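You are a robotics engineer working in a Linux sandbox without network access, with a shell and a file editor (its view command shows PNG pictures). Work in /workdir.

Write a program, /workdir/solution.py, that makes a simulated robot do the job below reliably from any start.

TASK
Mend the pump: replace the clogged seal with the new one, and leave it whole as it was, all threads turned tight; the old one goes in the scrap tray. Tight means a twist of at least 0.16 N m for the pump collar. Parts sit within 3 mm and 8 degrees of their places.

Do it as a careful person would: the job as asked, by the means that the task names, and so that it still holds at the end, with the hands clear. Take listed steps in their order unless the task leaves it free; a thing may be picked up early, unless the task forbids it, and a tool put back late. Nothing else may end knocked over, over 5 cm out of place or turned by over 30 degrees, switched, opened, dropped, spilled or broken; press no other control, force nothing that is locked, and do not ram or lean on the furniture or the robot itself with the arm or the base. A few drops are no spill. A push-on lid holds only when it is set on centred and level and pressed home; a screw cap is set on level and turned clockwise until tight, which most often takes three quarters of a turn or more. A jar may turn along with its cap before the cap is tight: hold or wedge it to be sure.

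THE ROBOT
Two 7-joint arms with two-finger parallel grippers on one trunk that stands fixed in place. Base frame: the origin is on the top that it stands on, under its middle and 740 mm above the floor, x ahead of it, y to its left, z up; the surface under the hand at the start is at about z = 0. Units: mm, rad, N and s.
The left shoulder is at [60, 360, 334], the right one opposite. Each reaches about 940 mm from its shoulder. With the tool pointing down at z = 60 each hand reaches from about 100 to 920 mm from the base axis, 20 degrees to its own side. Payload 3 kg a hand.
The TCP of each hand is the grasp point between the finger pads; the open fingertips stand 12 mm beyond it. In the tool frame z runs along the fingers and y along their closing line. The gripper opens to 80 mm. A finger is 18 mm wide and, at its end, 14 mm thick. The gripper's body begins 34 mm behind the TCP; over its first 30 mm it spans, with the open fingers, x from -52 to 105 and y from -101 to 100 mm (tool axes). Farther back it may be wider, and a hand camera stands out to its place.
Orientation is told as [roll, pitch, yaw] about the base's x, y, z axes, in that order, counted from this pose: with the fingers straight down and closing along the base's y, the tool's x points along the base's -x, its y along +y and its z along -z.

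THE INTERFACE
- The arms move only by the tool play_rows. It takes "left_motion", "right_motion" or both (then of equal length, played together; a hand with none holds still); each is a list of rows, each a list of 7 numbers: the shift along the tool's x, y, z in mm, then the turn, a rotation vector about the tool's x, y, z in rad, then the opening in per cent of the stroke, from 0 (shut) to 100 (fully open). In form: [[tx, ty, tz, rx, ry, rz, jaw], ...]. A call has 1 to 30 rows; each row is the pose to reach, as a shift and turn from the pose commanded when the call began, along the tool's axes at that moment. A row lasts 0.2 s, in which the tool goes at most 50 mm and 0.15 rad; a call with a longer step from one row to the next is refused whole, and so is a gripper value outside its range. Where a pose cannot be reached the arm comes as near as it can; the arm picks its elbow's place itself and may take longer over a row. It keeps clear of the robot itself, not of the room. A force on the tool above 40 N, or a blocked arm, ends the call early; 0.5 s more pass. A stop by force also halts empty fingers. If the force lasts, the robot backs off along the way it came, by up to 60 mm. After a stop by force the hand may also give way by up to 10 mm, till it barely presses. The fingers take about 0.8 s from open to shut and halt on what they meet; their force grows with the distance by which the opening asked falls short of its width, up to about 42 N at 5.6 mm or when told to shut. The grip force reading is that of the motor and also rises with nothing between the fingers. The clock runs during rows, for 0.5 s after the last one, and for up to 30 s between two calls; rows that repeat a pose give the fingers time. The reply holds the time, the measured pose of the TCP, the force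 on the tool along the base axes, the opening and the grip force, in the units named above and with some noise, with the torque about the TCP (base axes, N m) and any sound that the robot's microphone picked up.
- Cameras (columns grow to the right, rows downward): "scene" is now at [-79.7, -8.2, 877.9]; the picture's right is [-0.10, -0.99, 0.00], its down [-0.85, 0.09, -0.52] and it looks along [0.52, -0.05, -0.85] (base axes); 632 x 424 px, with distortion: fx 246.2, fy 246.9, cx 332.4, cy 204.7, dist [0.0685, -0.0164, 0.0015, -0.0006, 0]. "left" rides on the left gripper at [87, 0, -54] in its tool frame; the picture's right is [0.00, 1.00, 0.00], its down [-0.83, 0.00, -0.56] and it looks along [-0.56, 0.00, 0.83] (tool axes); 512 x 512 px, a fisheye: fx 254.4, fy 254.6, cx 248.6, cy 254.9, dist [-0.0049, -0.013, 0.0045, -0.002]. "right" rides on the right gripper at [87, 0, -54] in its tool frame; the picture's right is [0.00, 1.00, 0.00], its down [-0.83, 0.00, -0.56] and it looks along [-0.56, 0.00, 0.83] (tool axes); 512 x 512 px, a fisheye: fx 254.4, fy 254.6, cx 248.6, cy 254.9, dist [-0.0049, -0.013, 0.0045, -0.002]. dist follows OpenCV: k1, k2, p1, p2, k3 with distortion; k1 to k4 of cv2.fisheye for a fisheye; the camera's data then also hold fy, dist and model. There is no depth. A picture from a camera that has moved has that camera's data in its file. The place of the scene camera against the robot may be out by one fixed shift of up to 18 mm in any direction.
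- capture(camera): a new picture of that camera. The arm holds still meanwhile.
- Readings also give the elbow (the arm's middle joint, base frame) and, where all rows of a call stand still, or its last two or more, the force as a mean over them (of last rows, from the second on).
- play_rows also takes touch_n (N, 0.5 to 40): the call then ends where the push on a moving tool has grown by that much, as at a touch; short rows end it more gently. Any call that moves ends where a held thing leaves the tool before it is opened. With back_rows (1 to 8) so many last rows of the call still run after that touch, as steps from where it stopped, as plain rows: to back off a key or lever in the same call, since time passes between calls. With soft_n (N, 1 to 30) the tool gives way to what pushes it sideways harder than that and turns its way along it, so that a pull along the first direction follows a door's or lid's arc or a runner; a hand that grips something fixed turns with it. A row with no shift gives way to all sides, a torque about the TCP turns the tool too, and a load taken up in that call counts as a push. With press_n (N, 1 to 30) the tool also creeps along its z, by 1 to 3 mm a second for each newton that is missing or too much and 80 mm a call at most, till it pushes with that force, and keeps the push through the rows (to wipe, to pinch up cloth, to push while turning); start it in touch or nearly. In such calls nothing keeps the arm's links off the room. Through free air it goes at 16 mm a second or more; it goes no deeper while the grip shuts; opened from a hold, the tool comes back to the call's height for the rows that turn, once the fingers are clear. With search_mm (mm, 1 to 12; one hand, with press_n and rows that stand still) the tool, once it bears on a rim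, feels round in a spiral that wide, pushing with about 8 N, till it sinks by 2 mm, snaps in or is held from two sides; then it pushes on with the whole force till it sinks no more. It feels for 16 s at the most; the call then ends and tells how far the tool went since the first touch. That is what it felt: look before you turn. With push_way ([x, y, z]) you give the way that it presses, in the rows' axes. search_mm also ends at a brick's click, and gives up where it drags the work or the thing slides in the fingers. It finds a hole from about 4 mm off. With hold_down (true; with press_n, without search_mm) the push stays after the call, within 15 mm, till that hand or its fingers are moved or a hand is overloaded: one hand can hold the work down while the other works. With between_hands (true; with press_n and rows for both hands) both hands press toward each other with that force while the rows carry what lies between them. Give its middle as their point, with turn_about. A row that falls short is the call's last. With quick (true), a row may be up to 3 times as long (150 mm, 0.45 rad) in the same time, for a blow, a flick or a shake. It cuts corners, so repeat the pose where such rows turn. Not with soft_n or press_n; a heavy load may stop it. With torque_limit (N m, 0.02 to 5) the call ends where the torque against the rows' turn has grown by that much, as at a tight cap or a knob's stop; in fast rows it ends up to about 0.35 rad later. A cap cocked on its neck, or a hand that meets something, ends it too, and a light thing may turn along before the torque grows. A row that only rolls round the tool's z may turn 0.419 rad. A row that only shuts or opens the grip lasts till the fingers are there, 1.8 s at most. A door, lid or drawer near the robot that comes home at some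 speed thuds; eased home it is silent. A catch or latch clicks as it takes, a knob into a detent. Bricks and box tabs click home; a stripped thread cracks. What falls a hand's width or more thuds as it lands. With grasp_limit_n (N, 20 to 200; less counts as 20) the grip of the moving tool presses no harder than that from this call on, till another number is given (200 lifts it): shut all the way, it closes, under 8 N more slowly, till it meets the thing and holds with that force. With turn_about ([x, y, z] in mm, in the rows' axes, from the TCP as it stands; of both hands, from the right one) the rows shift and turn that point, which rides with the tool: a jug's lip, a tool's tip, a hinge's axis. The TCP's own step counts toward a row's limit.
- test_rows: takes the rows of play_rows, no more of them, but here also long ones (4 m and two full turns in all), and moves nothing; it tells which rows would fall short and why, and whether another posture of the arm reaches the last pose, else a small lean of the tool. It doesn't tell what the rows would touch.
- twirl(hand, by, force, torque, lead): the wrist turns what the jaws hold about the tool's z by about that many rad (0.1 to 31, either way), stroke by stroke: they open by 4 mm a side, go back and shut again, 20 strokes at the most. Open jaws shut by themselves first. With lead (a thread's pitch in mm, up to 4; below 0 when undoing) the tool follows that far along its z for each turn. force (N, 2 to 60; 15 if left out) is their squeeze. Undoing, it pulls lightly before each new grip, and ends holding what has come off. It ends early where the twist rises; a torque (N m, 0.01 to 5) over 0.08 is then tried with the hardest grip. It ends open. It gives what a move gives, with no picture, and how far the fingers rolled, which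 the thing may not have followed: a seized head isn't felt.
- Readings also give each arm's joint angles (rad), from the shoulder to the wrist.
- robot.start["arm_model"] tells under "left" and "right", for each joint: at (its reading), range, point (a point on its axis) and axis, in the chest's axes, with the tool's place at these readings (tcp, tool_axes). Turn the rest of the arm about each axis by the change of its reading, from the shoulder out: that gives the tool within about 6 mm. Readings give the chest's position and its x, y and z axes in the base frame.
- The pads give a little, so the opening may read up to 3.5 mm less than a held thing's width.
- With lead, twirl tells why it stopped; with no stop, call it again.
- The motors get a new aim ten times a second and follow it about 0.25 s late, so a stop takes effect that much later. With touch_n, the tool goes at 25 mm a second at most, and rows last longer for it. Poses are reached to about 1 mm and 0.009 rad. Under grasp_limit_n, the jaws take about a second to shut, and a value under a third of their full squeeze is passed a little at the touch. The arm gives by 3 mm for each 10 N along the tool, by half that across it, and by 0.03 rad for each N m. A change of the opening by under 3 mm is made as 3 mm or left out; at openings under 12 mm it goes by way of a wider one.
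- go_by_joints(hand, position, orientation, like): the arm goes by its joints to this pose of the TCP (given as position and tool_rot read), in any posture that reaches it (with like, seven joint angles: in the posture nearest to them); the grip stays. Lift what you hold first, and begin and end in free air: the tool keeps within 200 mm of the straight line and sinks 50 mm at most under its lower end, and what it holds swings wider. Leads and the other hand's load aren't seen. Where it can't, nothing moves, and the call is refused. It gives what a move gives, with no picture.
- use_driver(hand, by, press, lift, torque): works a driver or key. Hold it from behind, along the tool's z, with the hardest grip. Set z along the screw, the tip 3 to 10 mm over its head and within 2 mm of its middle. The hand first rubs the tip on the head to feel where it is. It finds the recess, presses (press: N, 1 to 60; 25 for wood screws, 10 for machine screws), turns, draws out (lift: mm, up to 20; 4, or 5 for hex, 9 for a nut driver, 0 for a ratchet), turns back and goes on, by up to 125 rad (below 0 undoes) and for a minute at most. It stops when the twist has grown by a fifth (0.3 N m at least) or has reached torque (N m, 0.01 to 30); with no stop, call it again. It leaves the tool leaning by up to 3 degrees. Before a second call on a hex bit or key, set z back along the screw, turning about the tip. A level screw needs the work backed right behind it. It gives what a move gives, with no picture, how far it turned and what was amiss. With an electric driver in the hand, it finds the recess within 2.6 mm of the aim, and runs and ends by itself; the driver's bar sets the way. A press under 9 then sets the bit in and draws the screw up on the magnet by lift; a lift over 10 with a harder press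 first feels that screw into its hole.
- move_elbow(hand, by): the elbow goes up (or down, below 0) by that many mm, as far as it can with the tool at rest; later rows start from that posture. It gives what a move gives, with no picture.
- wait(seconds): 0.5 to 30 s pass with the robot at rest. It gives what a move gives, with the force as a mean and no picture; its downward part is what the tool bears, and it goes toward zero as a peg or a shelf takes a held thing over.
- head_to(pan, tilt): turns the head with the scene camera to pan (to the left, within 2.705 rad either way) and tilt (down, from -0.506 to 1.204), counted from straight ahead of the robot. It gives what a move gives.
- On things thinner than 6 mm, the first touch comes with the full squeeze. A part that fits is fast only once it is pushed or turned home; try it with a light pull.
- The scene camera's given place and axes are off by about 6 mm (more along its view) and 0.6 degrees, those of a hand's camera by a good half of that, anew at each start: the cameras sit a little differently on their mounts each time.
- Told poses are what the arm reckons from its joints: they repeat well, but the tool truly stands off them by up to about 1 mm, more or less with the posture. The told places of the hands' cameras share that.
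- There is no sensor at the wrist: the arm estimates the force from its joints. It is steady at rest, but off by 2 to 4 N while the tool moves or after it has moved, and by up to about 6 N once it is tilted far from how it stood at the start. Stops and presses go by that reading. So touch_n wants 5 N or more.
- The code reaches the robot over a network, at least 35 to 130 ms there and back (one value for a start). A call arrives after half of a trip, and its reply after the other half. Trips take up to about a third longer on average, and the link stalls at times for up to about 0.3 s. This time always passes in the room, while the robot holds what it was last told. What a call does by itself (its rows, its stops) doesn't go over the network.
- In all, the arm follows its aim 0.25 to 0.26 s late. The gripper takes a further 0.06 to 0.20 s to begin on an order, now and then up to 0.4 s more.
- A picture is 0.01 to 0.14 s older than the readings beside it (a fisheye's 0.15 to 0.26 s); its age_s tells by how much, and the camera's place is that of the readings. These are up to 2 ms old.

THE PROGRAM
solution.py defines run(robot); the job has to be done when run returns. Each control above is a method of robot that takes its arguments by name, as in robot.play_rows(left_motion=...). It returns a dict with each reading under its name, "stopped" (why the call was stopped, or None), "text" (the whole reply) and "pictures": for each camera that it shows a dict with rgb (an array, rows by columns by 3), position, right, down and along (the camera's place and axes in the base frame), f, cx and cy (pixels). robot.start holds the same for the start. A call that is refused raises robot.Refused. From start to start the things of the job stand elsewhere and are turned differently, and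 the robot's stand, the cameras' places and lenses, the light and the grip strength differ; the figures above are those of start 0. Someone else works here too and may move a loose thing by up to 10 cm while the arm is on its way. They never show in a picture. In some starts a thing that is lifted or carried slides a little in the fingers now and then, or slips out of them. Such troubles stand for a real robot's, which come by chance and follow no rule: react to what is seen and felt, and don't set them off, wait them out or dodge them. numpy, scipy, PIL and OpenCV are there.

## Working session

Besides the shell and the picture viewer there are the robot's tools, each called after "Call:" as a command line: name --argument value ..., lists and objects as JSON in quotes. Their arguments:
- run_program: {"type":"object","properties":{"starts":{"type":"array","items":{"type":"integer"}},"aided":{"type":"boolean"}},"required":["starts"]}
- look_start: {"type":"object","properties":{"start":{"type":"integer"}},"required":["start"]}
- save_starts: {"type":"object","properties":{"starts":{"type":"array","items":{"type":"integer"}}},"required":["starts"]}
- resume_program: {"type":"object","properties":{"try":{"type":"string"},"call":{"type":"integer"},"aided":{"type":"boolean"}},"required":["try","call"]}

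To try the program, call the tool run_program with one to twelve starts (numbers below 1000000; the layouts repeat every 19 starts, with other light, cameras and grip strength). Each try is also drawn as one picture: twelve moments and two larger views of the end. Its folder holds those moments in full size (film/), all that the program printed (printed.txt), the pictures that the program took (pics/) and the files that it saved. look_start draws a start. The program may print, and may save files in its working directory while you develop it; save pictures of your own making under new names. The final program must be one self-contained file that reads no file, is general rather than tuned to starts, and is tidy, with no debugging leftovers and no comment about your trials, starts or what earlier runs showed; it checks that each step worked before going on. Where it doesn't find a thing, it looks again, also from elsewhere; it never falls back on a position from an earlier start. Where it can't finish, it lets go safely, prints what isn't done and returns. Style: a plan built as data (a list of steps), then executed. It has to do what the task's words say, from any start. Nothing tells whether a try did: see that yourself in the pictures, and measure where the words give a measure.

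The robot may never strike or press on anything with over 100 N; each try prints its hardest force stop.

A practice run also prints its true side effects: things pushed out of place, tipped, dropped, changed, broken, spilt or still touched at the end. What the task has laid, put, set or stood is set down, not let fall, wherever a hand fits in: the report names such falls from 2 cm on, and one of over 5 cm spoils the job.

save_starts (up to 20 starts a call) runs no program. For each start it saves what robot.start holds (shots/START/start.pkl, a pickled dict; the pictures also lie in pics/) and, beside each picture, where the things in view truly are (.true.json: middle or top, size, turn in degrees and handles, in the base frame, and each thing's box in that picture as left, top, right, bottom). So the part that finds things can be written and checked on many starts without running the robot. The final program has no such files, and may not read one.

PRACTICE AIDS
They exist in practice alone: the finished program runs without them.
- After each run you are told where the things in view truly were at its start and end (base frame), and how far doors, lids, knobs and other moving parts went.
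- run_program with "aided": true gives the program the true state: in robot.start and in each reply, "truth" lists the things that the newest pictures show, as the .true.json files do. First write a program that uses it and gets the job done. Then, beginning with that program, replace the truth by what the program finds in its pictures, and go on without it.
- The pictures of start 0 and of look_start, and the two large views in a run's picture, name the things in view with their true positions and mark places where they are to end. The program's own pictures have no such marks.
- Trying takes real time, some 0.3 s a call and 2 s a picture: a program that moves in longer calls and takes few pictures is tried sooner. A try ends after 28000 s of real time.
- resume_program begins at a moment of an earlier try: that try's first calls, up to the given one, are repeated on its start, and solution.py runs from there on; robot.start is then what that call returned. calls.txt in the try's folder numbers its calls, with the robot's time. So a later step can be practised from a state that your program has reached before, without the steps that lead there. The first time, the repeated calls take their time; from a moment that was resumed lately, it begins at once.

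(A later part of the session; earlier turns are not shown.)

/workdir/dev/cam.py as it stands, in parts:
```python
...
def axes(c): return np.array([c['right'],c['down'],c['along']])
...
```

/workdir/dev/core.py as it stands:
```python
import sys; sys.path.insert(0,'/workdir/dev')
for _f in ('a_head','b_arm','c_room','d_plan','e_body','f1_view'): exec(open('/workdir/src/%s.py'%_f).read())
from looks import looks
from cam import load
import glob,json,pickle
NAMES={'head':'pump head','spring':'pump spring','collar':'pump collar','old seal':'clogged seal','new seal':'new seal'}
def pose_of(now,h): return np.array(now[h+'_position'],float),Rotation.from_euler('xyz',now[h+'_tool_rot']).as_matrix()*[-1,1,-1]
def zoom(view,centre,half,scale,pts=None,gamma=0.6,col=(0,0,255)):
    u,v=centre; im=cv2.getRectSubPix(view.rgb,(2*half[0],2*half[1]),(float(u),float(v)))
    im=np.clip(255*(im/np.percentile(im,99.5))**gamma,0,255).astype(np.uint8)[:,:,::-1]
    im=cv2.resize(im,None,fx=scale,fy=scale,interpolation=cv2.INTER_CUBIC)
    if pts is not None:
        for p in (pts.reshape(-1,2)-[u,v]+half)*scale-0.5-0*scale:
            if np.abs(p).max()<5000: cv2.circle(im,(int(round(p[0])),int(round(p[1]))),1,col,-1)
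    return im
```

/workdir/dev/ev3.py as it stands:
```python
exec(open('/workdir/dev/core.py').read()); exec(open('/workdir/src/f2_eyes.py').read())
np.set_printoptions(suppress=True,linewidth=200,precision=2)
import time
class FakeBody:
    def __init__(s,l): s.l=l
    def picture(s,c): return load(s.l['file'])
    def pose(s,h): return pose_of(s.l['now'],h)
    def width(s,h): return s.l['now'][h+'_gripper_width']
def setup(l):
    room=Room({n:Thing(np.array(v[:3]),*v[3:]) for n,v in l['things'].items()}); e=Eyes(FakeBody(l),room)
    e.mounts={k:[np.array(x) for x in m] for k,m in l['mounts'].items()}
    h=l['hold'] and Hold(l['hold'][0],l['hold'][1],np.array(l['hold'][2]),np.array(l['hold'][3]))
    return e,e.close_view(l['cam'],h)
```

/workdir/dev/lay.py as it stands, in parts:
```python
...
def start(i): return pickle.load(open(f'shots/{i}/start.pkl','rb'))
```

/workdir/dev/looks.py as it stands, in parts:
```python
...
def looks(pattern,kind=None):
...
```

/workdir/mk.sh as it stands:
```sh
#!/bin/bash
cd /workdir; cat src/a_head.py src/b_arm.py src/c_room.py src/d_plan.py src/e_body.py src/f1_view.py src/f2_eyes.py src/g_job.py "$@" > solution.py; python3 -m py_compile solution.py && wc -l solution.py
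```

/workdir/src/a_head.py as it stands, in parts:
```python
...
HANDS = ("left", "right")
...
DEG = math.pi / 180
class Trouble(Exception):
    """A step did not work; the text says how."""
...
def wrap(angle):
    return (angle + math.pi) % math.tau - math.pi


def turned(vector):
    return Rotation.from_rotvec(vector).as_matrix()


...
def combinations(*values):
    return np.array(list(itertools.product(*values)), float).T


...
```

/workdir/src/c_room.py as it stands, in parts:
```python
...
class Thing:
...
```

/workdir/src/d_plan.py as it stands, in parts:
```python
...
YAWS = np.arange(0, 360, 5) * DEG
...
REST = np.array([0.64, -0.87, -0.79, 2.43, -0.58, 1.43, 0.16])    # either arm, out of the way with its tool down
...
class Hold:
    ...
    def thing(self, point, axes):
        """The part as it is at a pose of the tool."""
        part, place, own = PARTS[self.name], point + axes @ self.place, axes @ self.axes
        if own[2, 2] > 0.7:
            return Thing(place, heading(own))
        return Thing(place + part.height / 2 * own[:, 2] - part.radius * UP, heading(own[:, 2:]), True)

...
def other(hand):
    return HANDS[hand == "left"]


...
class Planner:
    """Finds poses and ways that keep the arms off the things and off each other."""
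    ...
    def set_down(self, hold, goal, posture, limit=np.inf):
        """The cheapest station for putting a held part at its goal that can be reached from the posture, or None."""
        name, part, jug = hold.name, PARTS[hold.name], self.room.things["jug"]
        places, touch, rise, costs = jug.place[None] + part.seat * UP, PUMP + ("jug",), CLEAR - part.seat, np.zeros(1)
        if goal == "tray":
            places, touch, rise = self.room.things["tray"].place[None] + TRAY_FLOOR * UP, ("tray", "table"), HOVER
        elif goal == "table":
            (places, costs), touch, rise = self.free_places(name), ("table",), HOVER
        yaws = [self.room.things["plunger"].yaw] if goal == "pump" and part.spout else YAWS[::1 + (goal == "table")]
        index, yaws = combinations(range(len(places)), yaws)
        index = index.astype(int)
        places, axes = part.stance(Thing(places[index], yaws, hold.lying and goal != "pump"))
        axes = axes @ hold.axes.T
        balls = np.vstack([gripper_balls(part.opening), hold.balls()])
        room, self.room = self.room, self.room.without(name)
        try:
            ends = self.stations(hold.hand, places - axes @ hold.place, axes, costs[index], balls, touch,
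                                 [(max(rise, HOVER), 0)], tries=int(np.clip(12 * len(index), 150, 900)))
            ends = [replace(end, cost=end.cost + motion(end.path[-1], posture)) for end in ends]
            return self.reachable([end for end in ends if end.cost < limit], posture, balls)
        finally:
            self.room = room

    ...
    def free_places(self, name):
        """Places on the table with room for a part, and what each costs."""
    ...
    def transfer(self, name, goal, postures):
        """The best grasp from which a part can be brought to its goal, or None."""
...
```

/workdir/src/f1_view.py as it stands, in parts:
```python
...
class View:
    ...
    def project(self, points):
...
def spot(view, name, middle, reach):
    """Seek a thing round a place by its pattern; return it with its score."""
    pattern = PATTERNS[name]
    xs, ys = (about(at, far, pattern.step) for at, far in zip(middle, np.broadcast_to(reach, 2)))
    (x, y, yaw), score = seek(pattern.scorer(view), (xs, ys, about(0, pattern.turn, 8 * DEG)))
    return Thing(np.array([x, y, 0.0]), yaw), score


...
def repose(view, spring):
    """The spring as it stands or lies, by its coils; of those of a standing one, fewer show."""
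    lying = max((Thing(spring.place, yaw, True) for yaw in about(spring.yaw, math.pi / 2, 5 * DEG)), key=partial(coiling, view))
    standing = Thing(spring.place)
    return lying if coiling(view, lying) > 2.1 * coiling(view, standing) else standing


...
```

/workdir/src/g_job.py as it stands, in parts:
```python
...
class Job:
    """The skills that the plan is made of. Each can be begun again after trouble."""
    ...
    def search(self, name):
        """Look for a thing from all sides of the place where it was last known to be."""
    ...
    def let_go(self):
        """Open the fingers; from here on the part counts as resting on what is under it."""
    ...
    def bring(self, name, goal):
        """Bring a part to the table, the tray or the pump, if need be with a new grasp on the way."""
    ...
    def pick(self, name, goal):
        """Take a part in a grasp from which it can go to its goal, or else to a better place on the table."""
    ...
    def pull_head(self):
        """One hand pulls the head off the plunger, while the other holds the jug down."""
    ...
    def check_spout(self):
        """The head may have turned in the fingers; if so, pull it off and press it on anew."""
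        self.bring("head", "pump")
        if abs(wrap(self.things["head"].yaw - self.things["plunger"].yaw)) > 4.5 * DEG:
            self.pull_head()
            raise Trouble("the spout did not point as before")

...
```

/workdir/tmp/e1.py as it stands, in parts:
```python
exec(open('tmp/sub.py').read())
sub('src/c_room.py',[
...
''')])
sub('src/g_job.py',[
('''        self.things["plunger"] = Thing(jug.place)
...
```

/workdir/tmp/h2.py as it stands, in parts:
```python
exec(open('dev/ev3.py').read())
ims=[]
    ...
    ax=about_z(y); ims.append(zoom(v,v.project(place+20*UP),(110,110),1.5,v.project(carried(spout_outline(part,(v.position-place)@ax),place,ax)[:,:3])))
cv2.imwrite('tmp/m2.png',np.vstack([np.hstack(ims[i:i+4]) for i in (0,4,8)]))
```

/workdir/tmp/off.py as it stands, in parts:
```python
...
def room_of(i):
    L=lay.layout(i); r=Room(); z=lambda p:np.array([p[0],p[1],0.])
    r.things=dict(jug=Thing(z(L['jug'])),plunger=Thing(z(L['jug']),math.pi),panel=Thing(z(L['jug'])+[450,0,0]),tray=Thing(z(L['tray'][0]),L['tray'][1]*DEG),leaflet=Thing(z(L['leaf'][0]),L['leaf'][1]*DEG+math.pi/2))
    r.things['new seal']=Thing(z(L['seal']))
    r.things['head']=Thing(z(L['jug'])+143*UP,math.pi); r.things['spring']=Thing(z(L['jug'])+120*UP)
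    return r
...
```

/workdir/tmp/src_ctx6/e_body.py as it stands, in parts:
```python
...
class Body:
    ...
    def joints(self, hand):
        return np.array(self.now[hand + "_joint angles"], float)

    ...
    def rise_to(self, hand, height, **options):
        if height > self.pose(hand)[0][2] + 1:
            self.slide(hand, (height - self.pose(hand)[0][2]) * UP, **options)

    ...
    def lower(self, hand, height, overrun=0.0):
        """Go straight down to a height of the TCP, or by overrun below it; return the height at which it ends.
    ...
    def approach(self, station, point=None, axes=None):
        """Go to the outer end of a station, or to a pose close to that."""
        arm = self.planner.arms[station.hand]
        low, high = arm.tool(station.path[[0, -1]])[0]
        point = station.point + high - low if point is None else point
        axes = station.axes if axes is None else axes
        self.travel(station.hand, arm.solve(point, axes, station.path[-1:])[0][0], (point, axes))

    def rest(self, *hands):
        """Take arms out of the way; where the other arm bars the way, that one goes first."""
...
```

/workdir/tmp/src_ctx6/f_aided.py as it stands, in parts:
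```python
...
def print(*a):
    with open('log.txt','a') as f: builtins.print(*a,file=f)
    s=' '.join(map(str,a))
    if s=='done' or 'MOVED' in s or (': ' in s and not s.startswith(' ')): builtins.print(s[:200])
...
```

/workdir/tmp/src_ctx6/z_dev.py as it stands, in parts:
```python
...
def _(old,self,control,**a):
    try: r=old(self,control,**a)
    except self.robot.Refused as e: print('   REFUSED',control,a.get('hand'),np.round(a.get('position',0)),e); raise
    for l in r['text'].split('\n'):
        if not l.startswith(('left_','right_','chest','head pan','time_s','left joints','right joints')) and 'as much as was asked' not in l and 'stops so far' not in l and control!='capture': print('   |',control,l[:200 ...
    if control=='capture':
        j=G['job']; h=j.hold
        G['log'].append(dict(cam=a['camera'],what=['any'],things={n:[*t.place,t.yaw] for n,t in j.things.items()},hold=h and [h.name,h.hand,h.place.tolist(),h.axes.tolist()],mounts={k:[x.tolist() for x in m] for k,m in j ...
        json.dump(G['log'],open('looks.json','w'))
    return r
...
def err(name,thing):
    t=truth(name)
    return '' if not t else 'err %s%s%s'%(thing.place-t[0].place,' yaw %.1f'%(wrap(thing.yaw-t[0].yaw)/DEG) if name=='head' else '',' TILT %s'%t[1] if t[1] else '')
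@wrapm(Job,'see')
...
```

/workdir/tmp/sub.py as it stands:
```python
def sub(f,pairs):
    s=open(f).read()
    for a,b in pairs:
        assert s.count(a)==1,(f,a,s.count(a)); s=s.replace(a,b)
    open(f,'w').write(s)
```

```bash
cd /workdir; export OMP_NUM_THREADS=1; cat > tmp/e2.py <<'E'
exec(open('tmp/sub.py').read())
sub('src/g_job.py',[
('''        self.bring("head", "pump")
        if abs(wrap(self.things["head"].yaw - self.things["plunger"].yaw)) > 4.5 * DEG:
            self.pull_head()
''','''        def askew():
            return abs(wrap(self.things["head"].yaw - self.things["plunger"].yaw)) > 4.5 * DEG

        self.bring("head", "pump")
        if askew():
            self.search("jug")
        if askew():
            self.pull_head()
''')])
E
python3 tmp/e2.py; cat tmp/off.py; cat > tmp/t5.py <<'E'
exec(''.join(open(f).read() for f in ('src/a_head.py','src/b_arm.py','src/c_room.py','src/d_plan.py','tmp/off.py')))
def ang(R):
    return np.round(Rotation.from_matrix(R*[1,-1,-1]).as_euler('yxz')[[2,0,1]]/DEG)
rng=np.random.default_rng(int(sys.argv[1]))
for i in map(int,sys.argv[2:]):
    s=lay.start(i); room=room_of(i); P=Planner(s,room); J=room.things['jug'].place
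    for n in ('head','spring','new seal'): room.things.pop(n,None)
    Q={h:REST for h in HANDS}
    pl,c=P.free_places('spring'); room.things['head']=Thing(pl[np.argmin(c+rng.normal(0,3,len(c)))],rng.uniform(0,6))
    for k in range(4):
        room.things.pop('spring',None); pl,c=P.free_places('spring'); t0=time.time()
        th=room.things['spring']=Thing(pl[rng.integers(len(pl))]+rng.normal(0,12,3)*[1,1,0],rng.uniform(0,3.14),True)
        g=P.transfer('spring','pump',Q)
        print(i,J[:2],th.place[:2].round(),'yaw %.0f'%(th.yaw/DEG),(g.hand,ang(g.axes)) if g else 'NONE','%.0fs'%(time.time()-t0),flush=True)
E
(python3 tmp/t5.py 1 0 1 2 3 4 5 6 7 8 > tmp/o1.txt 2>&1 & python3 tmp/t5.py 2 9 10 11 12 13 14 15 16 17 18 > tmp/o2.txt 2>&1; wait); cat tmp/o1.txt tmp/o2.txt
```

```text
import sys,pickle,time
sys.path[:0]=['dev','tmp']
import lay
def room_of(i):
    L=lay.layout(i); r=Room(); z=lambda p:np.array([p[0],p[1],0.])
    r.things=dict(jug=Thing(z(L['jug'])),plunger=Thing(z(L['jug']),math.pi),panel=Thing(z(L['jug'])+[450,0,0]),tray=Thing(z(L['tray'][0]),L['tray'][1]*DEG),leaflet=Thing(z(L['leaf'][0]),L['leaf'][1]*DEG+math.pi/2))
    r.things['new seal']=Thing(z(L['seal']))
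    r.things['head']=Thing(z(L['jug'])+143*UP,math.pi); r.things['spring']=Thing(z(L['jug'])+120*UP)
    return r
np.set_printoptions(suppress=True,precision=2,linewidth=170)
0 [120. 100.] [ 93. -69.] yaw 75 ('left', array([ 75., -30.,   0.])) 1s
0 [120. 100.] [215. 181.] yaw 4 ('left', array([-176.,  -30.,    0.])) 3s
0 [120. 100.] [ 262. -171.] yaw 136 ('left', array([-44.,  15.,   0.])) 6s
0 [120. 100.] [194. 330.] yaw 61 NONE 0s
1 [170.  50.] [ 442. -304.] yaw 109 ('right', array([109., -30.,   0.])) 6s
1 [170.  50.] [ 216. -149.] yaw 170 ('left', array([-10., -15.,   0.])) 4s
1 [170.  50.] [194. 188.] yaw 168 NONE 0s
1 [170.  50.] [213. 360.] yaw 129 NONE 0s
2 [170. 100.] [ 240. -288.] yaw 14 ('left', array([14., 15.,  0.])) 5s
2 [170. 100.] [246. 367.] yaw 133 ('right', array([-47.,  15.,   0.])) 5s
2 [170. 100.] [373. 337.] yaw 19 NONE 0s
2 [170. 100.] [ 324. -289.] yaw 24 ('left', array([-156.,   15.,    0.])) 5s
3 [170. 150.] [306. 357.] yaw 147 ('left', array([147.,  15.,   0.])) 2s
3 [170. 150.] [ 377. -314.] yaw 173 ('left', array([173.,  15.,   0.])) 7s
3 [170. 150.] [308. 369.] yaw 135 ('left', array([135.,  15.,   0.])) 4s
3 [170. 150.] [ 268. -272.] yaw 171 ('left', array([171.,  15.,   0.])) 6s
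4 [ 70. 150.] [ 305. -228.] yaw 41 ('left', array([41., 15.,  0.])) 8s
4 [ 70. 150.] [ 217. -165.] yaw 43 ('left', array([43., 15.,  0.])) 9s
4 [ 70. 150.] [255. -30.] yaw 44 NONE 0s
4 [ 70. 150.] [258. -66.] yaw 2 NONE 0s
5 [170. 150.] [111.  29.] yaw 140 NONE 0s
5 [170. 150.] [337. 323.] yaw 92 NONE 0s
5 [170. 150.] [256. 195.] yaw 97 NONE 0s
5 [170. 150.] [288. 259.] yaw 123 ('right', array([-57., -30.,   0.])) 1s
6 [120. 200.] [ 333. -251.] yaw 154 ('left', array([154.,  15.,   0.])) 8s
6 [120. 200.] [ 331. -229.] yaw 38 ('left', array([38., 15.,  0.])) 7s
6 [120. 200.] [ 405. -120.] yaw 156 ('left', array([-24.,  15.,   0.])) 7s
6 [120. 200.] [341. -66.] yaw 82 NONE 0s
7 [120. 100.] [ 231. -406.] yaw 142 ('right', array([142., -42.,   0.])) 8s
7 [120. 100.] [ 383. -308.] yaw 5 ('right', array([ 5., 15.,  0.])) 9s
7 [120. 100.] [ 208. -205.] yaw 169 NONE 0s
7 [120. 100.] [ 228. -374.] yaw 148 ('right', array([148., -42.,   0.])) 7s
8 [170.  50.] [ 209. -121.] yaw 58 ('left', array([58., 15.,  0.])) 6s
8 [170.  50.] [344. 283.] yaw 105 ('left', array([105., -30.,  -0.])) 7s
8 [170.  50.] [287. 266.] yaw 13 ('left', array([-167.,  -30.,    0.])) 9s
8 [170.  50.] [268. 169.] yaw 161 ('left', array([161., -30.,   0.])) 3s
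9 [120. 100.] [196. 249.] yaw 33 NONE 0s
9 [120. 100.] [ 442. -155.] yaw 10 NONE 0s
9 [120. 100.] [ 403. -235.] yaw 4 ('right', array([ 4., 15.,  0.])) 9s
9 [120. 100.] [ 408. -216.] yaw 63 ('right', array([ 63., -30.,   0.])) 8s
10 [170. -50.] [297. -26.] yaw 174 ('right', array([174., -15.,   0.])) 2s
10 [170. -50.] [ 104. -156.] yaw 144 NONE 0s
10 [170. -50.] [272.  58.] yaw 153 ('left', array([153., -30.,   0.])) 2s
10 [170. -50.] [ 244. -360.] yaw 118 ('right', array([118., -42.,   0.])) 2s
11 [120. 100.] [191. 226.] yaw 21 ('left', array([-159.,  -42.,    0.])) 2s
11 [120. 100.] [278. 289.] yaw 138 ('right', array([-42., -15.,   0.])) 4s
11 [120. 100.] [190. 243.] yaw 27 NONE 0s
11 [120. 100.] [288. 210.] yaw 12 ('right', array([-168.,   15.,    0.])) 7s
12 [170.  50.] [  97. -177.] yaw 129 ('left', array([129.,  15.,   0.])) 3s
12 [170.  50.] [ 252. -379.] yaw 155 ('right', array([155., -42.,   0.])) 5s
12 [170.  50.] [196. 224.] yaw 82 ('right', array([ 82., -15.,   0.])) 3s
12 [170.  50.] [121. 182.] yaw 34 NONE 0s
13 [170. 150.] [263. -28.] yaw 122 NONE 0s
13 [170. 150.] [ 327. -189.] yaw 163 ('left', array([-17.,  15.,   0.])) 7s
13 [170. 150.] [ 251. -275.] yaw 136 ('left', array([-44.,  15.,   0.])) 7s
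13 [170. 150.] [ 405. -149.] yaw 39 ('left', array([-141.,   15.,    0.])) 8s
14 [120. 100.] [ 330. -251.] yaw 97 ('right', array([ 97., -42.,  -0.])) 7s
14 [120. 100.] [168. -53.] yaw 104 ('left', array([104., -15.,   0.])) 5s
14 [120. 100.] [433. 369.] yaw 68 ('left', array([68., 15.,  0.])) 7s
14 [120. 100.] [109. -26.] yaw 79 NONE 0s
15 [170. 100.] [229. 257.] yaw 171 ('right', array([171., -30.,   0.])) 3s
15 [170. 100.] [347. 329.] yaw 1 ('left', array([ 1., 15.,  0.])) 7s
15 [170. 100.] [  78. -127.] yaw 38 NONE 0s
15 [170. 100.] [355. 320.] yaw 66 ('left', array([-114.,  -30.,    0.])) 8s
16 [170. 150.] [256.  43.] yaw 130 ('left', array([-50.,  15.,   0.])) 5s
16 [170. 150.] [ 269. -293.] yaw 38 ('left', array([38., 15.,  0.])) 8s
16 [170. 150.] [218. -48.] yaw 33 ('left', array([33., 15., -0.])) 6s
16 [170. 150.] [ 344. -233.] yaw 71 ('right', array([-109.,   15.,   -0.])) 8s
17 [120. 100.] [ 287. -337.] yaw 144 ('right', array([144., -42.,   0.])) 9s
17 [120. 100.] [284. 352.] yaw 156 ('left', array([-24., -15.,   0.])) 2s
17 [120. 100.] [365. 338.] yaw 41 NONE 0s
17 [120. 100.] [214. -41.] yaw 138 ('left', array([-42.,  15.,   0.])) 4s
18 [170. 150.] [410. 390.] yaw 21 ('left', array([-159.,  -30.,    0.])) 4s
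18 [170. 150.] [381. 334.] yaw 67 ('left', array([-113.,  -30.,    0.])) 2s
18 [170. 150.] [321. 209.] yaw 57 NONE 0s
18 [170. 150.] [ 261. -298.] yaw 13 ('left', array([13., 15.,  0.])) 7s
```

```bash
cd /workdir; export OMP_NUM_THREADS=1; cat > tmp/e3.py <<'E'
exec(open('tmp/sub.py').read())
sub('src/d_plan.py',[
('''        index, yaws = combinations(range(len(places)), yaws)
''','''        if hold.lying and goal == "table":    # it lay badly, so try any other place and way
            costs, yaws = self.random.uniform(0, 300, len(places)), self.random.choice(YAWS, 3)
        index, yaws = combinations(range(len(places)), yaws)
''')])
sub('src/z_dev.py',[("G['log'].append(dict(cam=a['camera'],what=['any'],things={n:[*t.place,t.yaw] for","G['log'].append(dict(cam=a['camera'],what=['any'],things={n:[*t.place,t.yaw,bool(t.lying)] for"),
("""' TILT %s'%t[1] if t[1] else '')""","""' TILT %s'%t[1] if t[1] else '')+(' LYING %.0f'%(((thing.yaw-t[0].yaw)/DEG+90)%180-90) if thing.lying else '')""")])
sub('dev/ev3.py',[("np.array(l['hold'][3]))","np.array(l['hold'][3]),False)")])
E
python3 tmp/e3.py; cat > src/z_lie.py <<'E'

def topple(job):
    if not job.hold: job.pick("spring","table")
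    h=job.hold; T=turned([0,-50*DEG,0]); 
    for k in range(2):
        fake=replace(h,axes=turned([0,(1-2*k)*52*DEG,0]),place=None); fake.axes=fake.axes@np.diag([1.,-1,-1]); fake.place=-fake.axes[:,2]*18
        fp=job.planner.free_places
        job.planner.free_places=lambda n:(lambda p,c:(p,c+RNG.uniform(0,150,len(c))))(*fp(n))
        job.body.rest(other(h.hand))
        st=job.planner.set_down(fake,"table",job.body.joints(h.hand)); job.planner.free_places=fp
        if st: break
    if not st: raise Trouble("no toppling station")
    job.body.approach(st); job.body.lower(h.hand,st.point[2]); job.lost.add("spring"); job.let_go(); job.things["spring"]=Thing(st.point*[1,1,0])
    job.body.rise_to(h.hand,70)
RNG=np.random.default_rng(int(time.time()))
PLAN=PLAN[:4]+[("topple",topple),("put the spring back",Job.bring,"spring","pump")]*3+PLAN[-3:]
E
./mk.sh src/z_dev.py src/z_lie.py
```

```text
1833 solution.py
```

Call:
run_program --starts '[300,301,302,303,304,305]' --aided true

```text
start 300: the program ran to its end; ended at 594 s after 372 calls; force stops 0; side effects: none; picture: runs/029_start300/film.png
truly, at the start (base frame, mm): new seal middle [246.0, -9.0, 8.0], turned -35.0 degrees; pump collar middle [170.0, 100.0, 100.0], turned -90.0 degrees; pump head middle [152.0, 100.0, 154.0], turned -90.0 degrees; scrap tray top [200.0, -220.0, 4.0], turned -90.0 degrees; pump leaflet middle [463.0, -10.0, 133.0], turned -77.0 degrees
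truly, at the end (base frame, mm): pump plunger middle [170.0, 100.0, 105.0], turned -91.0 degrees; new seal middle [246.0, -9.0, 8.0], turned -35.0 degrees; pump spring middle [172.0, -120.0, 9.0], turned -44.0 degrees; pump collar middle [170.0, 100.0, 100.0], turned -90.0 degrees; pump head middle [265.0, 257.0, 11.0], turned 37.0 degrees; scrap tray top [200.0, -220.0, 4.0], turned -90.0 degrees
 200 put the spring back: the spring is not where it was
 216 put the spring back: the spring has been moved
 225 put the spring back: the spring has been moved
 243 put the spring back: the spring has been moved
 265 put the spring back: the spring is not where it was
 373 put the spring back: the spring has been moved
 480 put the spring back: the spring has been moved
 501 put the spring back: the spring has been moved
 526 put the spring back: the spring has been moved
 545 put the spring back: the spring has been moved
 567 put the spring back: the spring has been moved
 587 put the spring back: the spring has been moved
 594 Not done: put the spring back; press the head on; check the spout; take the hands clear

start 301: the program ran to its end; ended at 192 s after 126 calls; force stops 0; side effects: none; picture: runs/029_start301/film.png
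truly, at the start (base frame, mm): new seal middle [108.0, -29.0, 8.0], turned 61.0 degrees; pump collar middle [170.0, 150.0, 100.0], turned -90.0 degrees; pump head middle [152.0, 150.0, 154.0], turned -90.0 degrees; scrap tray top [145.0, -147.0, 4.0], turned -19.0 degrees; pump leaflet middle [456.0, 84.0, 133.0], turned -90.0 degrees; green paint jug middle [170.0, 150.0, 46.0], turned -90.0 degrees
truly, at the end (base frame, mm): new seal middle [108.0, -29.0, 8.0], turned 61.0 degrees; pump spring middle [303.0, 37.0, 9.0], turned 85.0 degrees; pump collar middle [170.0, 150.0, 100.0], turned -90.0 degrees; pump head middle [230.0, -32.0, 11.0], turned 14.0 degrees; scrap tray top [145.0, -147.0, 4.0], turned -19.0 degrees
 130 topple: the right arm was stopped on its way: stopped (right hand): the held thing left the tool; the commanded pose is now the measured one
 153 topple: the spring is not where it was
 160 topple: the spring is not where it was
 166 topple: the spring is not where it was
 172 topple: the spring is not where it was
 178 topple: the spring is not where it was
 192 Not done: topple; put the spring back; topple; put the spring back; topple; put the spring back; press the head on; check the spout; take the hands clear

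start 302: the program ran to its end; ended at 484 s after 307 calls; force stops 0; side effects: none; picture: runs/029_start302/film.png
truly, at the start (base frame, mm): new seal middle [136.0, -55.0, 8.0], turned 124.0 degrees; pump collar middle [120.0, 100.0, 100.0], turned -90.0 degrees; pump head middle [102.0, 100.0, 154.0], turned -90.0 degrees; scrap tray top [150.0, -220.0, 4.0], turned -90.0 degrees; pump leaflet middle [402.0, 53.0, 133.0], turned -79.0 degrees
truly, at the end (base frame, mm): new seal middle [136.0, -55.0, 8.0], turned 124.0 degrees; pump spring middle [119.0, 101.0, 131.0], turned -22.0 degrees; pump collar middle [120.0, 100.0, 100.0], turned -90.0 degrees; pump head middle [102.0, 100.0, 154.0], turned -90.0 degrees; scrap tray top [150.0, -220.0, 4.0], turned -90.0 degrees
 184 put the spring back: the spring has been moved
 484 The pump is mended.

start 303: the program ran to its end; ended at 553 s after 335 calls; force stops 0; side effects: none; picture: runs/029_start303/film.png
truly, at the start (base frame, mm): new seal middle [128.0, 0.0, 8.0], turned -46.0 degrees; pump collar middle [170.0, 150.0, 100.0], turned -90.0 degrees; pump head middle [152.0, 150.0, 154.0], turned -90.0 degrees; scrap tray top [200.0, -170.0, 4.0], turned -90.0 degrees; pump leaflet middle [460.0, 68.0, 133.0], turned -94.0 degrees; green paint jug middle [170.0, 150.0, 46.0], turned -90.0 degrees; scrap tray middle [200.0, -170.0, 13.0], turned -90.0 degrees
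truly, at the end (base frame, mm): pump plunger middle [170.0, 149.0, 105.0], turned -90.0 degrees; new seal middle [128.0, 0.0, 8.0], turned -46.0 degrees; pump spring middle [246.0, -306.0, 9.0], turned 96.0 degrees; pump collar middle [170.0, 150.0, 100.0], turned -90.0 degrees; pump head middle [231.0, 1.0, 11.0], turned -150.0 degrees; scrap tray top [200.0, -170.0, 4.0], turned -90.0 degrees
 181 put the spring back: the spring is not where it was
 202 put the spring back: the spring is not where it was
 227 put the spring back: the spring has been moved
 441 put the spring back: the spring is not where it was
 466 put the spring back: the spring is not where it was
 480 put the spring back: the spring is not where it was
 504 put the spring back: the spring is not where it was
 519 put the spring back: the spring is not where it was
 546 put the spring back: the spring has been moved
 553 Not done: put the spring back; press the head on; check the spout; take the hands clear

start 304: the program ran to its end; ended at 574 s after 358 calls; force stops 0; side effects: none; picture: runs/029_start304/film.png
truly, at the start (base frame, mm): new seal middle [139.0, -52.0, 8.0], turned 20.0 degrees; pump collar middle [120.0, 100.0, 100.0], turned -90.0 degrees; pump head middle [102.0, 100.0, 154.0], turned -90.0 degrees; scrap tray top [150.0, -220.0, 4.0], turned -90.0 degrees; pump leaflet middle [409.0, 199.0, 133.0], turned -87.0 degrees; scrap tray middle [150.0, -220.0, 13.0], turned -90.0 degrees
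truly, at the end (base frame, mm): pump plunger middle [120.0, 100.0, 105.0], turned -90.0 degrees; new seal middle [139.0, -52.0, 8.0], turned 20.0 degrees; pump spring middle [121.0, 100.0, 131.0], turned -30.0 degrees; pump collar middle [120.0, 100.0, 100.0], turned -90.0 degrees; pump head middle [102.0, 100.0, 155.0], turned -92.0 degrees; scrap tray top [150.0, -220.0, 4.0], turned -90.0 degrees; pump leaflet middle [409.0, 199.0, 133.0], turned -87.0 degrees
 190 put the spring back: the spring has been moved
 199 put the spring back: the spring has been moved
 221 put the spring back: the spring has been moved
 232 put the spring back: the spring has been moved
 238 put the spring back: the spring has been moved
 345 put the spring back: the spring has been moved
 355 put the spring back: the spring is not where it was
 574 The pump is mended.

start 305: the program ran to its end; ended at 513 s after 316 calls; force stops 0; side effects: none; picture: runs/029_start305/film.png
truly, at the start (base frame, mm): new seal middle [207.0, -168.0, 8.0], turned -105.0 degrees; pump collar middle [170.0, 50.0, 100.0], turned -90.0 degrees; pump head middle [152.0, 50.0, 154.0], turned -90.0 degrees; scrap tray top [200.0, -270.0, 4.0], turned -90.0 degrees; pump leaflet middle [367.0, 84.0, 133.0], turned -87.0 degrees
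truly, at the end (base frame, mm): new seal middle [207.0, -168.0, 8.0], turned -105.0 degrees; pump spring middle [170.0, 50.0, 131.0], turned 22.0 degrees; pump collar middle [170.0, 50.0, 100.0], turned -90.0 degrees; pump head middle [152.0, 50.0, 154.0], turned -89.0 degrees; scrap tray top [200.0, -270.0, 4.0], turned -90.0 degrees
 195 put the spring back: the spring is not where it was
 311 put the spring back: the spring has been moved
 513 The pump is mended.
```

```bash
cd /workdir; for s in 300 301 303; do echo == $s; cut -c1-200 runs/029_start$s/log.txt | grep -v "glance.*[0-9]$" | awk '($1>=115)' | head -70; done
```

```text
== 300
 125   station right [255.  269.5  19.1] [-85.   0.   0.]
 139    lower right to 19.1: +0.7 [-0.3, 0.4, -0.2]
 143    see #9 right head True [255.3 271.6   0. ] shift [0.5 1.1 0. ] err [0.9 0.6 0. ] yaw 0.5 yaw -52.5 [0.6] 
 143 set the head aside: done
 150   station right [170.3 100.7 136. ] [-80.   0.   0.]
 154    see #11 right spring True [170.2 100.    0. ] shift [-0.1 -0.7  0. ] err [0.2 0.  0. ] yaw -52.5 [0.53] 
 159    lower right to 136.0: -0.2 [1.0, 1.1, 0.7]
 160    width 17.3
 163   station right [ 255. -105.   18.] [-110.  -52.    0.]
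 172    lower right to 18.0: +0.2 [-1.6, -1.3, 0.7]
 174 topple: done
 182   station left [ 255. -105.  120.] [30.  0.  0.]
 189    see #13 left spring True [253.7 -96.6   0. ] shift [-1.3  8.4  0. ] err [2.7 2.4 4. ] TILT 90 LYING 8  [0.53, 0.55, 0.55, 0.53] 
 198   station left [254.8 -90.2  16. ] [80. 15.  0.]
 200    see #15 left spring False [253.7 -96.6   0. ] shift [0. 0. 0.] err [2.7 2.4 4. ] TILT 90 LYING 8  [0.37, 0.37, 0.37, 0.16] 
 200 put the spring back: the spring is not where it was
 202   station left [253.7 -96.6 120. ] [120.   0.   0.]
 206    see #17 left spring True [248.8 -97.6   0. ] shift [-4.9 -1.1  0. ] err [-2.2  1.4  4. ] TILT 90 LYING -17  [0.75] 
 212   station left [252.5 -92.3  16. ] [55. 15.  0.]
 216    see #19 left spring True [252.2 -97.5   0. ] shift [3.5 0.2 0. ] err [1.2 1.5 4. ] TILT 90 LYING 3  [0.45, 0.45, 0.45, 0.4] 
 216 put the spring back: the spring has been moved
 222   station left [253.9 -91.2  16. ] [75. 15.  0.]
 225    see #21 left spring True [252.1 -95.6   0. ] shift [-0.2  1.8  0. ] err [1.1 3.4 4. ] TILT 90  [0.47, 0.47, 0.4, 0.19] 
 225 put the spring back: the spring has been moved
 237   station right [252.1 -95.6  16. ] [-115.    0.    0.]
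 243    see #23 right spring True [253.4 -97.1   0. ] shift [ 1.3 -1.5  0. ] err [2.4 1.9 4. ] TILT 90 LYING -7  [0.67] 
 243 put the spring back: the spring has been moved
 256   station left [256.1 -91.2  16. ] [65. 15.  0.]
 265    see #25 left spring False [253.4 -97.1   0. ] shift [0. 0. 0.] err [2.4 1.9 4. ] TILT 90 LYING -7  [0.38, 0.38, 0.38, 0.36] 
 265 put the spring back: the spring is not where it was
 267   station left [253.4 -97.1 120. ] [-0.  0.  0.]
 271    see #27 left spring True [254.4 -97.6   0. ] shift [ 1.  -0.5  0. ] err [3.4 1.4 4. ] TILT 90 LYING -2  [0.55, 0.55, 0.54, 0.22] 
 277   station left [256.6 -91.4  16. ] [70. 15.  0.]
 281    see #29 left spring True [252.4 -95.6   0. ] shift [-2.  2.  0.] err [1.4 3.4 4. ] TILT 90 LYING -2  [0.42, 0.42, 0.42, 0.36] 
 286    lower left to 16.0: -0.5 [-0.5, 0.0, 0.4]
 288    width 16.6
 291   station left [171.9  93.7 137.4] [105. -75.   0.]
 300    see #31 left jug True [170.5  99.7   0. ] shift [ 0.3 -0.3  0. ] err [ 0.5 -0.3  0. ] yaw -52.5 [0.55] held err [ 1.  -2.   5.4] TILT 3
 305    lower left to 137.4: +5.2 [2.6, -0.8, 0.2]
 309    see #32 left spring True [170.4  99.7   0. ] shift [-0.2 -0.   0. ] err [ 0.4 -0.3  0. ] yaw -52.5 [0.63] 
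 309 put the spring back: done
 320   station right [170.4  99.7 136. ] [-110.    0.    0.]
 326    see #34 right spring True [170.  100.1   0. ] shift [-0.3  0.3  0. ] err [0.  0.1 0. ] yaw -52.5 [0.54] 
 331    lower right to 136.0: +0.3 [0.5, -0.9, 0.5]
 332    width 17.1
 335   station right [ 165. -105.   18.] [-110.  -52.    0.]
 343    lower right to 18.0: +0.3 [-2.0, 0.5, -0.2]
 345 topple: done
 353   station left [ 165. -105.  120.] [135.   0.   0.]
 361    see #36 left spring True [165.2 -97.7   0. ] shift [0.2 7.3 0. ] err [-0.8  2.3  2. ] TILT 90 LYING -11  [0.72] 
 370   station left [ 162.  -103.3   16. ] [ 60. -15.   0.]
 373    see #38 left spring True [167.6 -97.9   0. ] shift [ 2.4 -0.2  0. ] err [1.6 2.1 2. ] TILT 90 LYING 9  [0.85] 
 373 put the spring back: the spring has been moved
 379   station left [ 166.5 -104.3   16. ] [ 80. -15.   0.]
 382    see #40 left spring True [167.3 -98.    0. ] shift [-0.3 -0.1  0. ] err [1.3 2.  2. ] TILT 90 LYING 9  [0.81] 
 386    lower left to 16.0: -0.2 [-0.1, -0.1, 1.2]
 388    width 16.6
 391   station left [170.   93.4 137.2] [-90.  75.   0.]
 401    see #42 left jug True [170.6  99.1   0. ] shift [ 0.6 -0.9  0. ] err [ 0.6 -0.9  0. ] yaw -52.5 [0.51] held err [ 0.2  0.  -0.9] TILT 180
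 405    lower left to 137.2: -0.8 [0.6, 1.2, -0.4]
 409    see #43 left spring True [170.5  99.1   0. ] shift [-0.1  0.   0. ] err [ 0.5 -0.9  0. ] yaw -52.5 [0.52] 
 409 put the spring back: done
 424   station right [170.5  99.1 136. ] [-115.    0.    0.]
 431    see #45 right spring True [170.3  99.8   0. ] shift [-0.2  0.7  0. ] err [ 0.3 -0.2  0. ] yaw -52.5 [0.53] 
 437    lower right to 136.0: +0.2 [0.3, 0.6, 0.3]
 438    width 17.3
 441   station right [ 165. -120.   18.] [-130.  -52.    0.]
 449    lower right to 18.0: +0.5 [-0.7, 0.0, 0.2]
 452 topple: done
 458   station left [ 165. -120.  120.] [-90.   0.   0.]
== 301
 116    see #11 right spring True [170.  150.9   0. ] shift [-1.1  0.1  0. ] err [0.  0.9 0. ] yaw -76.5 [0.65] 
 121    lower right to 136.0: +0.0 [-2.2, 0.3, 1.1]
 122    width 17.1
 125   station right [ 240. -270.   18.] [180. -52.   0.]
 130    | go_by_joints heard: thud
 130    | go_by_joints stopped (right hand): the held thing left the tool; the commanded pose is now the measured one
 130 topple: the right arm was stopped on its way: stopped (right hand): the held thing left the tool; the commanded pose is now the measured one
 143   station left [ 254.1 -251.7   16. ] [5. 0. 0.]
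 153    see #13 left spring False [ 254.1 -251.7    0. ] shift [0. 0. 0.] err [ -48.9 -288.7    3. ] TILT 90 LYING 10  [-0.96, 0.18, 0.06, 0.05] 
 153 topple: the spring is not where it was
 157   station left [ 254.1 -251.7   16. ] [5. 0. 0.]
 160    see #15 left spring False [ 254.1 -251.7    0. ] shift [0. 0. 0.] err [ -48.9 -288.7    3. ] TILT 90 LYING 10  [-0.96, 0.16, 0.06, 0.04] 
 160 topple: the spring is not where it was
 164   station left [ 254.1 -251.7   16. ] [5. 0. 0.]
 166    see #17 left spring False [ 254.1 -251.7    0. ] shift [0. 0. 0.] err [ -48.9 -288.7    3. ] TILT 90 LYING 10  [-0.98, 0.15, 0.07, 0.07] 
 166 topple: the spring is not where it was
 170   station left [ 254.1 -251.7   16. ] [5. 0. 0.]
 172    see #19 left spring False [ 254.1 -251.7    0. ] shift [0. 0. 0.] err [ -48.9 -288.7    3. ] TILT 90 LYING 10  [-0.98, 0.13, 0.07, 0.07] 
 172 topple: the spring is not where it was
 176   station left [ 254.1 -251.7   16. ] [5. 0. 0.]
 178    see #21 left spring False [ 254.1 -251.7    0. ] shift [0. 0. 0.] err [ -48.9 -288.7    3. ] TILT 90 LYING 10  [-0.98, 0.18, 0.07, 0.07] 
 178 topple: the spring is not where it was
 192 Not done: topple; put the spring back; topple; put the spring back; topple; put the spring back; press the head on; check the spout; take the hands clear
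== 303
 120   station right [170.7 150.3 136. ] [156.   0.   0.]
 124    see #11 right spring True [169.9 150.    0. ] shift [-0.7 -0.3  0. ] err [-0.1 -0.   0. ] yaw 119.2 [0.57] 
 129    lower right to 136.0: +0.1 [-0.8, 1.5, 1.3]
 131    width 17.6
 133   station right [ 300. -315.   18.] [180. -52.   0.]
 145    lower right to 18.0: +0.3 [-1.6, 0.5, 0.3]
 148 topple: done
 153   station left [ 300. -315.  120.] [75.  0.  0.]
 166    see #13 left spring True [ 303.8 -306.6    0. ] shift [3.8 8.4 0. ] err [-0.2  2.4  2. ] TILT 90 LYING -19  [0.46, 0.46, 0.17, 0.17] 
 176   station left [ 297.5 -304.9   16. ] [165.  15.   0.]
 181    see #15 left spring False [ 303.8 -306.6    0. ] shift [0. 0. 0.] err [-0.2  2.4  2. ] TILT 90 LYING -19  [0.42, 0.42, 0.42, 0.04] 
 181 put the spring back: the spring is not where it was
 182   station left [ 303.8 -306.6  120. ] [-15.   0.   0.]
 191    see #17 left spring True [ 306.1 -307.8    0. ] shift [ 2.3 -1.2  0. ] err [2.1 1.2 2. ] TILT 90 LYING 1  [0.54, 0.54, 0.02, 0.02] 
 199   station left [ 312.6 -307.2   16. ] [ 5. 15.  0.]
 202    see #19 left spring False [ 306.1 -307.8    0. ] shift [0. 0. 0.] err [2.1 1.2 2. ] TILT 90 LYING 1  [0.38, 0.38, 0.38, 0.35] 
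 202 put the spring back: the spring is not where it was
 203   station left [ 306.1 -307.8  120. ] [15.  0.  0.]
 206    see #21 left spring True [ 306.2 -306.6    0. ] shift [0.1 1.2 0. ] err [2.2 2.4 2. ] TILT 90  [0.64] 
 222   station right [ 306.2 -306.6   16.4] [-145.  -30.   -0.]
 227    see #23 right spring True [ 302.4 -308.9    0. ] shift [-3.8 -2.2  0. ] err [-1.6  0.1  2. ] TILT 90 LYING 6  [0.63] 
 227 put the spring back: the spring has been moved
 236   station right [ 308.8 -307.7   16.4] [-170.  -30.    0.]
 239    see #25 right spring True [ 303.3 -308.7    0. ] shift [0.9 0.1 0. ] err [-0.7  0.3  2. ] TILT 90 LYING 11  [0.73] 
 244    lower right to 16.4: -0.1 [-0.6, 2.0, -0.1]
 246    width 16.6
 249   station right [176.7 147.4 137. ] [-20.  60.   0.]
 262    see #27 right jug True [170.6 149.6   0. ] shift [ 0.7 -0.3  0. ] err [ 0.6 -0.4  0. ] yaw 119.2 [0.32] held err [ 0.2 -0.6 -0.8] TILT 1
 266    lower right to 137.0: -1.0 [-1.6, -0.8, 5.5]
 270    see #28 right spring True [170.9 149.9   0. ] shift [0.4 0.2 0. ] err [ 0.9 -0.1  0. ] yaw 119.2 [0.34] 
 270 put the spring back: done
 276   station right [170.9 149.9 136. ] [-10.   0.   0.]
 288    see #30 right spring True [169.5 150.4   0. ] shift [-1.5  0.6  0. ] err [-0.5  0.4  0. ] yaw 119.2 [0.57] 
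 293    lower right to 136.0: +0.0 [-1.7, 2.8, -2.0]
 295    width 17.6
 297   station right [ 315. -255.   18.] [160. -52.   0.]
 311    lower right to 18.0: -0.3 [0.0, -0.2, 1.9]
 314 topple: done
 319   station left [ 315. -255.  120.] [-75.   0.   0.]
 330    see #32 left spring True [ 317.7 -263.3    0. ] shift [ 2.7 -8.3  0. ] err [ 0.7 -0.3  2. ] TILT 90 LYING -1  [0.61] 
 337   station left [ 323.6 -266.1   16. ] [-25.  15.   0.]
 341    see #34 left spring True [ 318.4 -262.2    0. ] shift [0.7 1.1 0. ] err [1.4 0.8 2. ] TILT 90 LYING 4  [0.5, 0.5, 0.5, 0.11] 
 346    lower left to 16.0: -0.5 [-0.5, 0.5, 1.3]
 348    width 16.6
 351   station left [172.2 144.6 137.2] [115. -75.   0.]
 361    see #36 left jug True [170.3 150.1   0. ] shift [ 0.8 -0.3  0. ] err [0.3 0.1 0. ] yaw 119.2 [0.58] held err [ 0.1 -1.2  1.1] TILT 1
 367    lower left to 137.2: +1.3 [-0.3, 0.1, 2.2]
 370    see #37 left spring True [170.2 149.5   0. ] shift [-0.  -0.6  0. ] err [ 0.2 -0.5  0. ] yaw 119.2 [0.58] 
 370 put the spring back: done
 381   station right [170.2 149.5 136. ] [-120.    0.    0.]
 388    see #39 right spring True [170.3 150.3   0. ] shift [0.1 0.8 0. ] err [0.3 0.3 0. ] yaw 119.2 [0.6] 
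 394    lower right to 136.0: -0.6 [-0.2, 0.1, -0.6]
 396    width 17.3
 398   station right [ 240. -300.   18.] [-170.  -52.    0.]
 410    lower right to 18.0: +0.9 [-2.7, 0.6, 0.8]
 413 topple: done
 419   station left [ 240. -300.  120.] [-15.   0.   0.]
 431    see #41 left spring True [ 247.9 -304.5    0. ] shift [ 7.9 -4.5  0. ] err [1.9 1.5 2. ] TILT 90 LYING 4  [0.59, 0.59, 0.59, 0.08] 
 439   station left [ 254.3 -303.3   16. ] [10. 15.  0.]
 441    see #43 left spring False [ 247.9 -304.5    0. ] shift [0. 0. 0.] err [1.9 1.5 2. ] TILT 90 LYING 4  [0.24, 0.24, 0.23, 0.19] 
 441 put the spring back: the spring is not where it was
 443   station left [ 247.9 -304.5  120. ] [150.   0.   0.]
 452    see #45 left spring True [ 245.4 -304.5    0. ] shift [-2.5 -0.   0. ] err [-0.6  1.5  2. ] TILT 90 LYING 19  [0.56, 0.56, 0.18, 0.18] 
 457   station left [ 251.3 -301.7   16. ] [25. 15.  0.]
 466    see #47 left spring False [ 245.4 -304.5    0. ] shift [0. 0. 0.] err [-0.6  1.5  2. ] TILT 90 LYING 19  [0.35, 0.35, 0.35, 0.0] 
 466 put the spring back: the spring is not where it was
 467   station left [ 245.4 -304.5  120. ] [-15.   0.   0.]
 471    see #49 left spring True [ 247.9 -305.2    0. ] shift [ 2.5 -0.7  0. ] err [1.9 0.8 2. ] TILT 90 LYING -6  [0.57, 0.57, 0.57, 0.05] 
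 477   station left [ 254.4 -305.2   16. ] [-0. 15.  0.]
 480    see #51 left spring False [ 247.9 -305.2    0. ] shift [0. 0. 0.] err [1.9 0.8 2. ] TILT 90 LYING -6  [0.34, 0.34, 0.34, 0.34] 
```

```bash
cd /workdir; export OMP_NUM_THREADS=1; cat > tmp/c14.py <<'E'
exec(open('dev/ev3.py').read())
out=[]
for l in looks('029*'):
    t=l['T'].get('pump spring')
    if l['cam']=='scene' or not t or t['centre'][2]>20 or l['hold']: continue
    p,R=pose_of(l['now'],l['cam'])
    if np.linalg.norm((p-t['centre'])[:2])>130 or not t['tilt']: continue
    e,v=setup(l); im=zoom(v,v.project(np.array(t['centre'])),(30,30),2.6,gamma=0.8)
    c=np.array(t['centre'])*[1,1,0]; f,s=spot(v,'spring',c,12); r=repose(v,Thing(f.place))
    cv2.putText(im,'%s %.2f %s'%(l['file'][15+8:26]+l['file'][-14:-10],s,'%.0f'%((r.yaw/DEG-t['yaw'])%180-90) if r.lying else 'UP'),(2,12),0,0.42,(0,0,255))
    cv2.putText(im,'p%.0f z%.0f'%(math.asin(-R[2,0])/DEG,p[2]),(2,150),0,0.42,(0,0,255))
    out.append(im)
print(len(out))
out=(out+[out[0]*0]*100)[:100]
cv2.imwrite('tmp/m2.png',np.vstack([np.hstack(out[i:i+10]) for i in range(0,100,10)]))
E
python3 tmp/c14.py
```

```text
70
```

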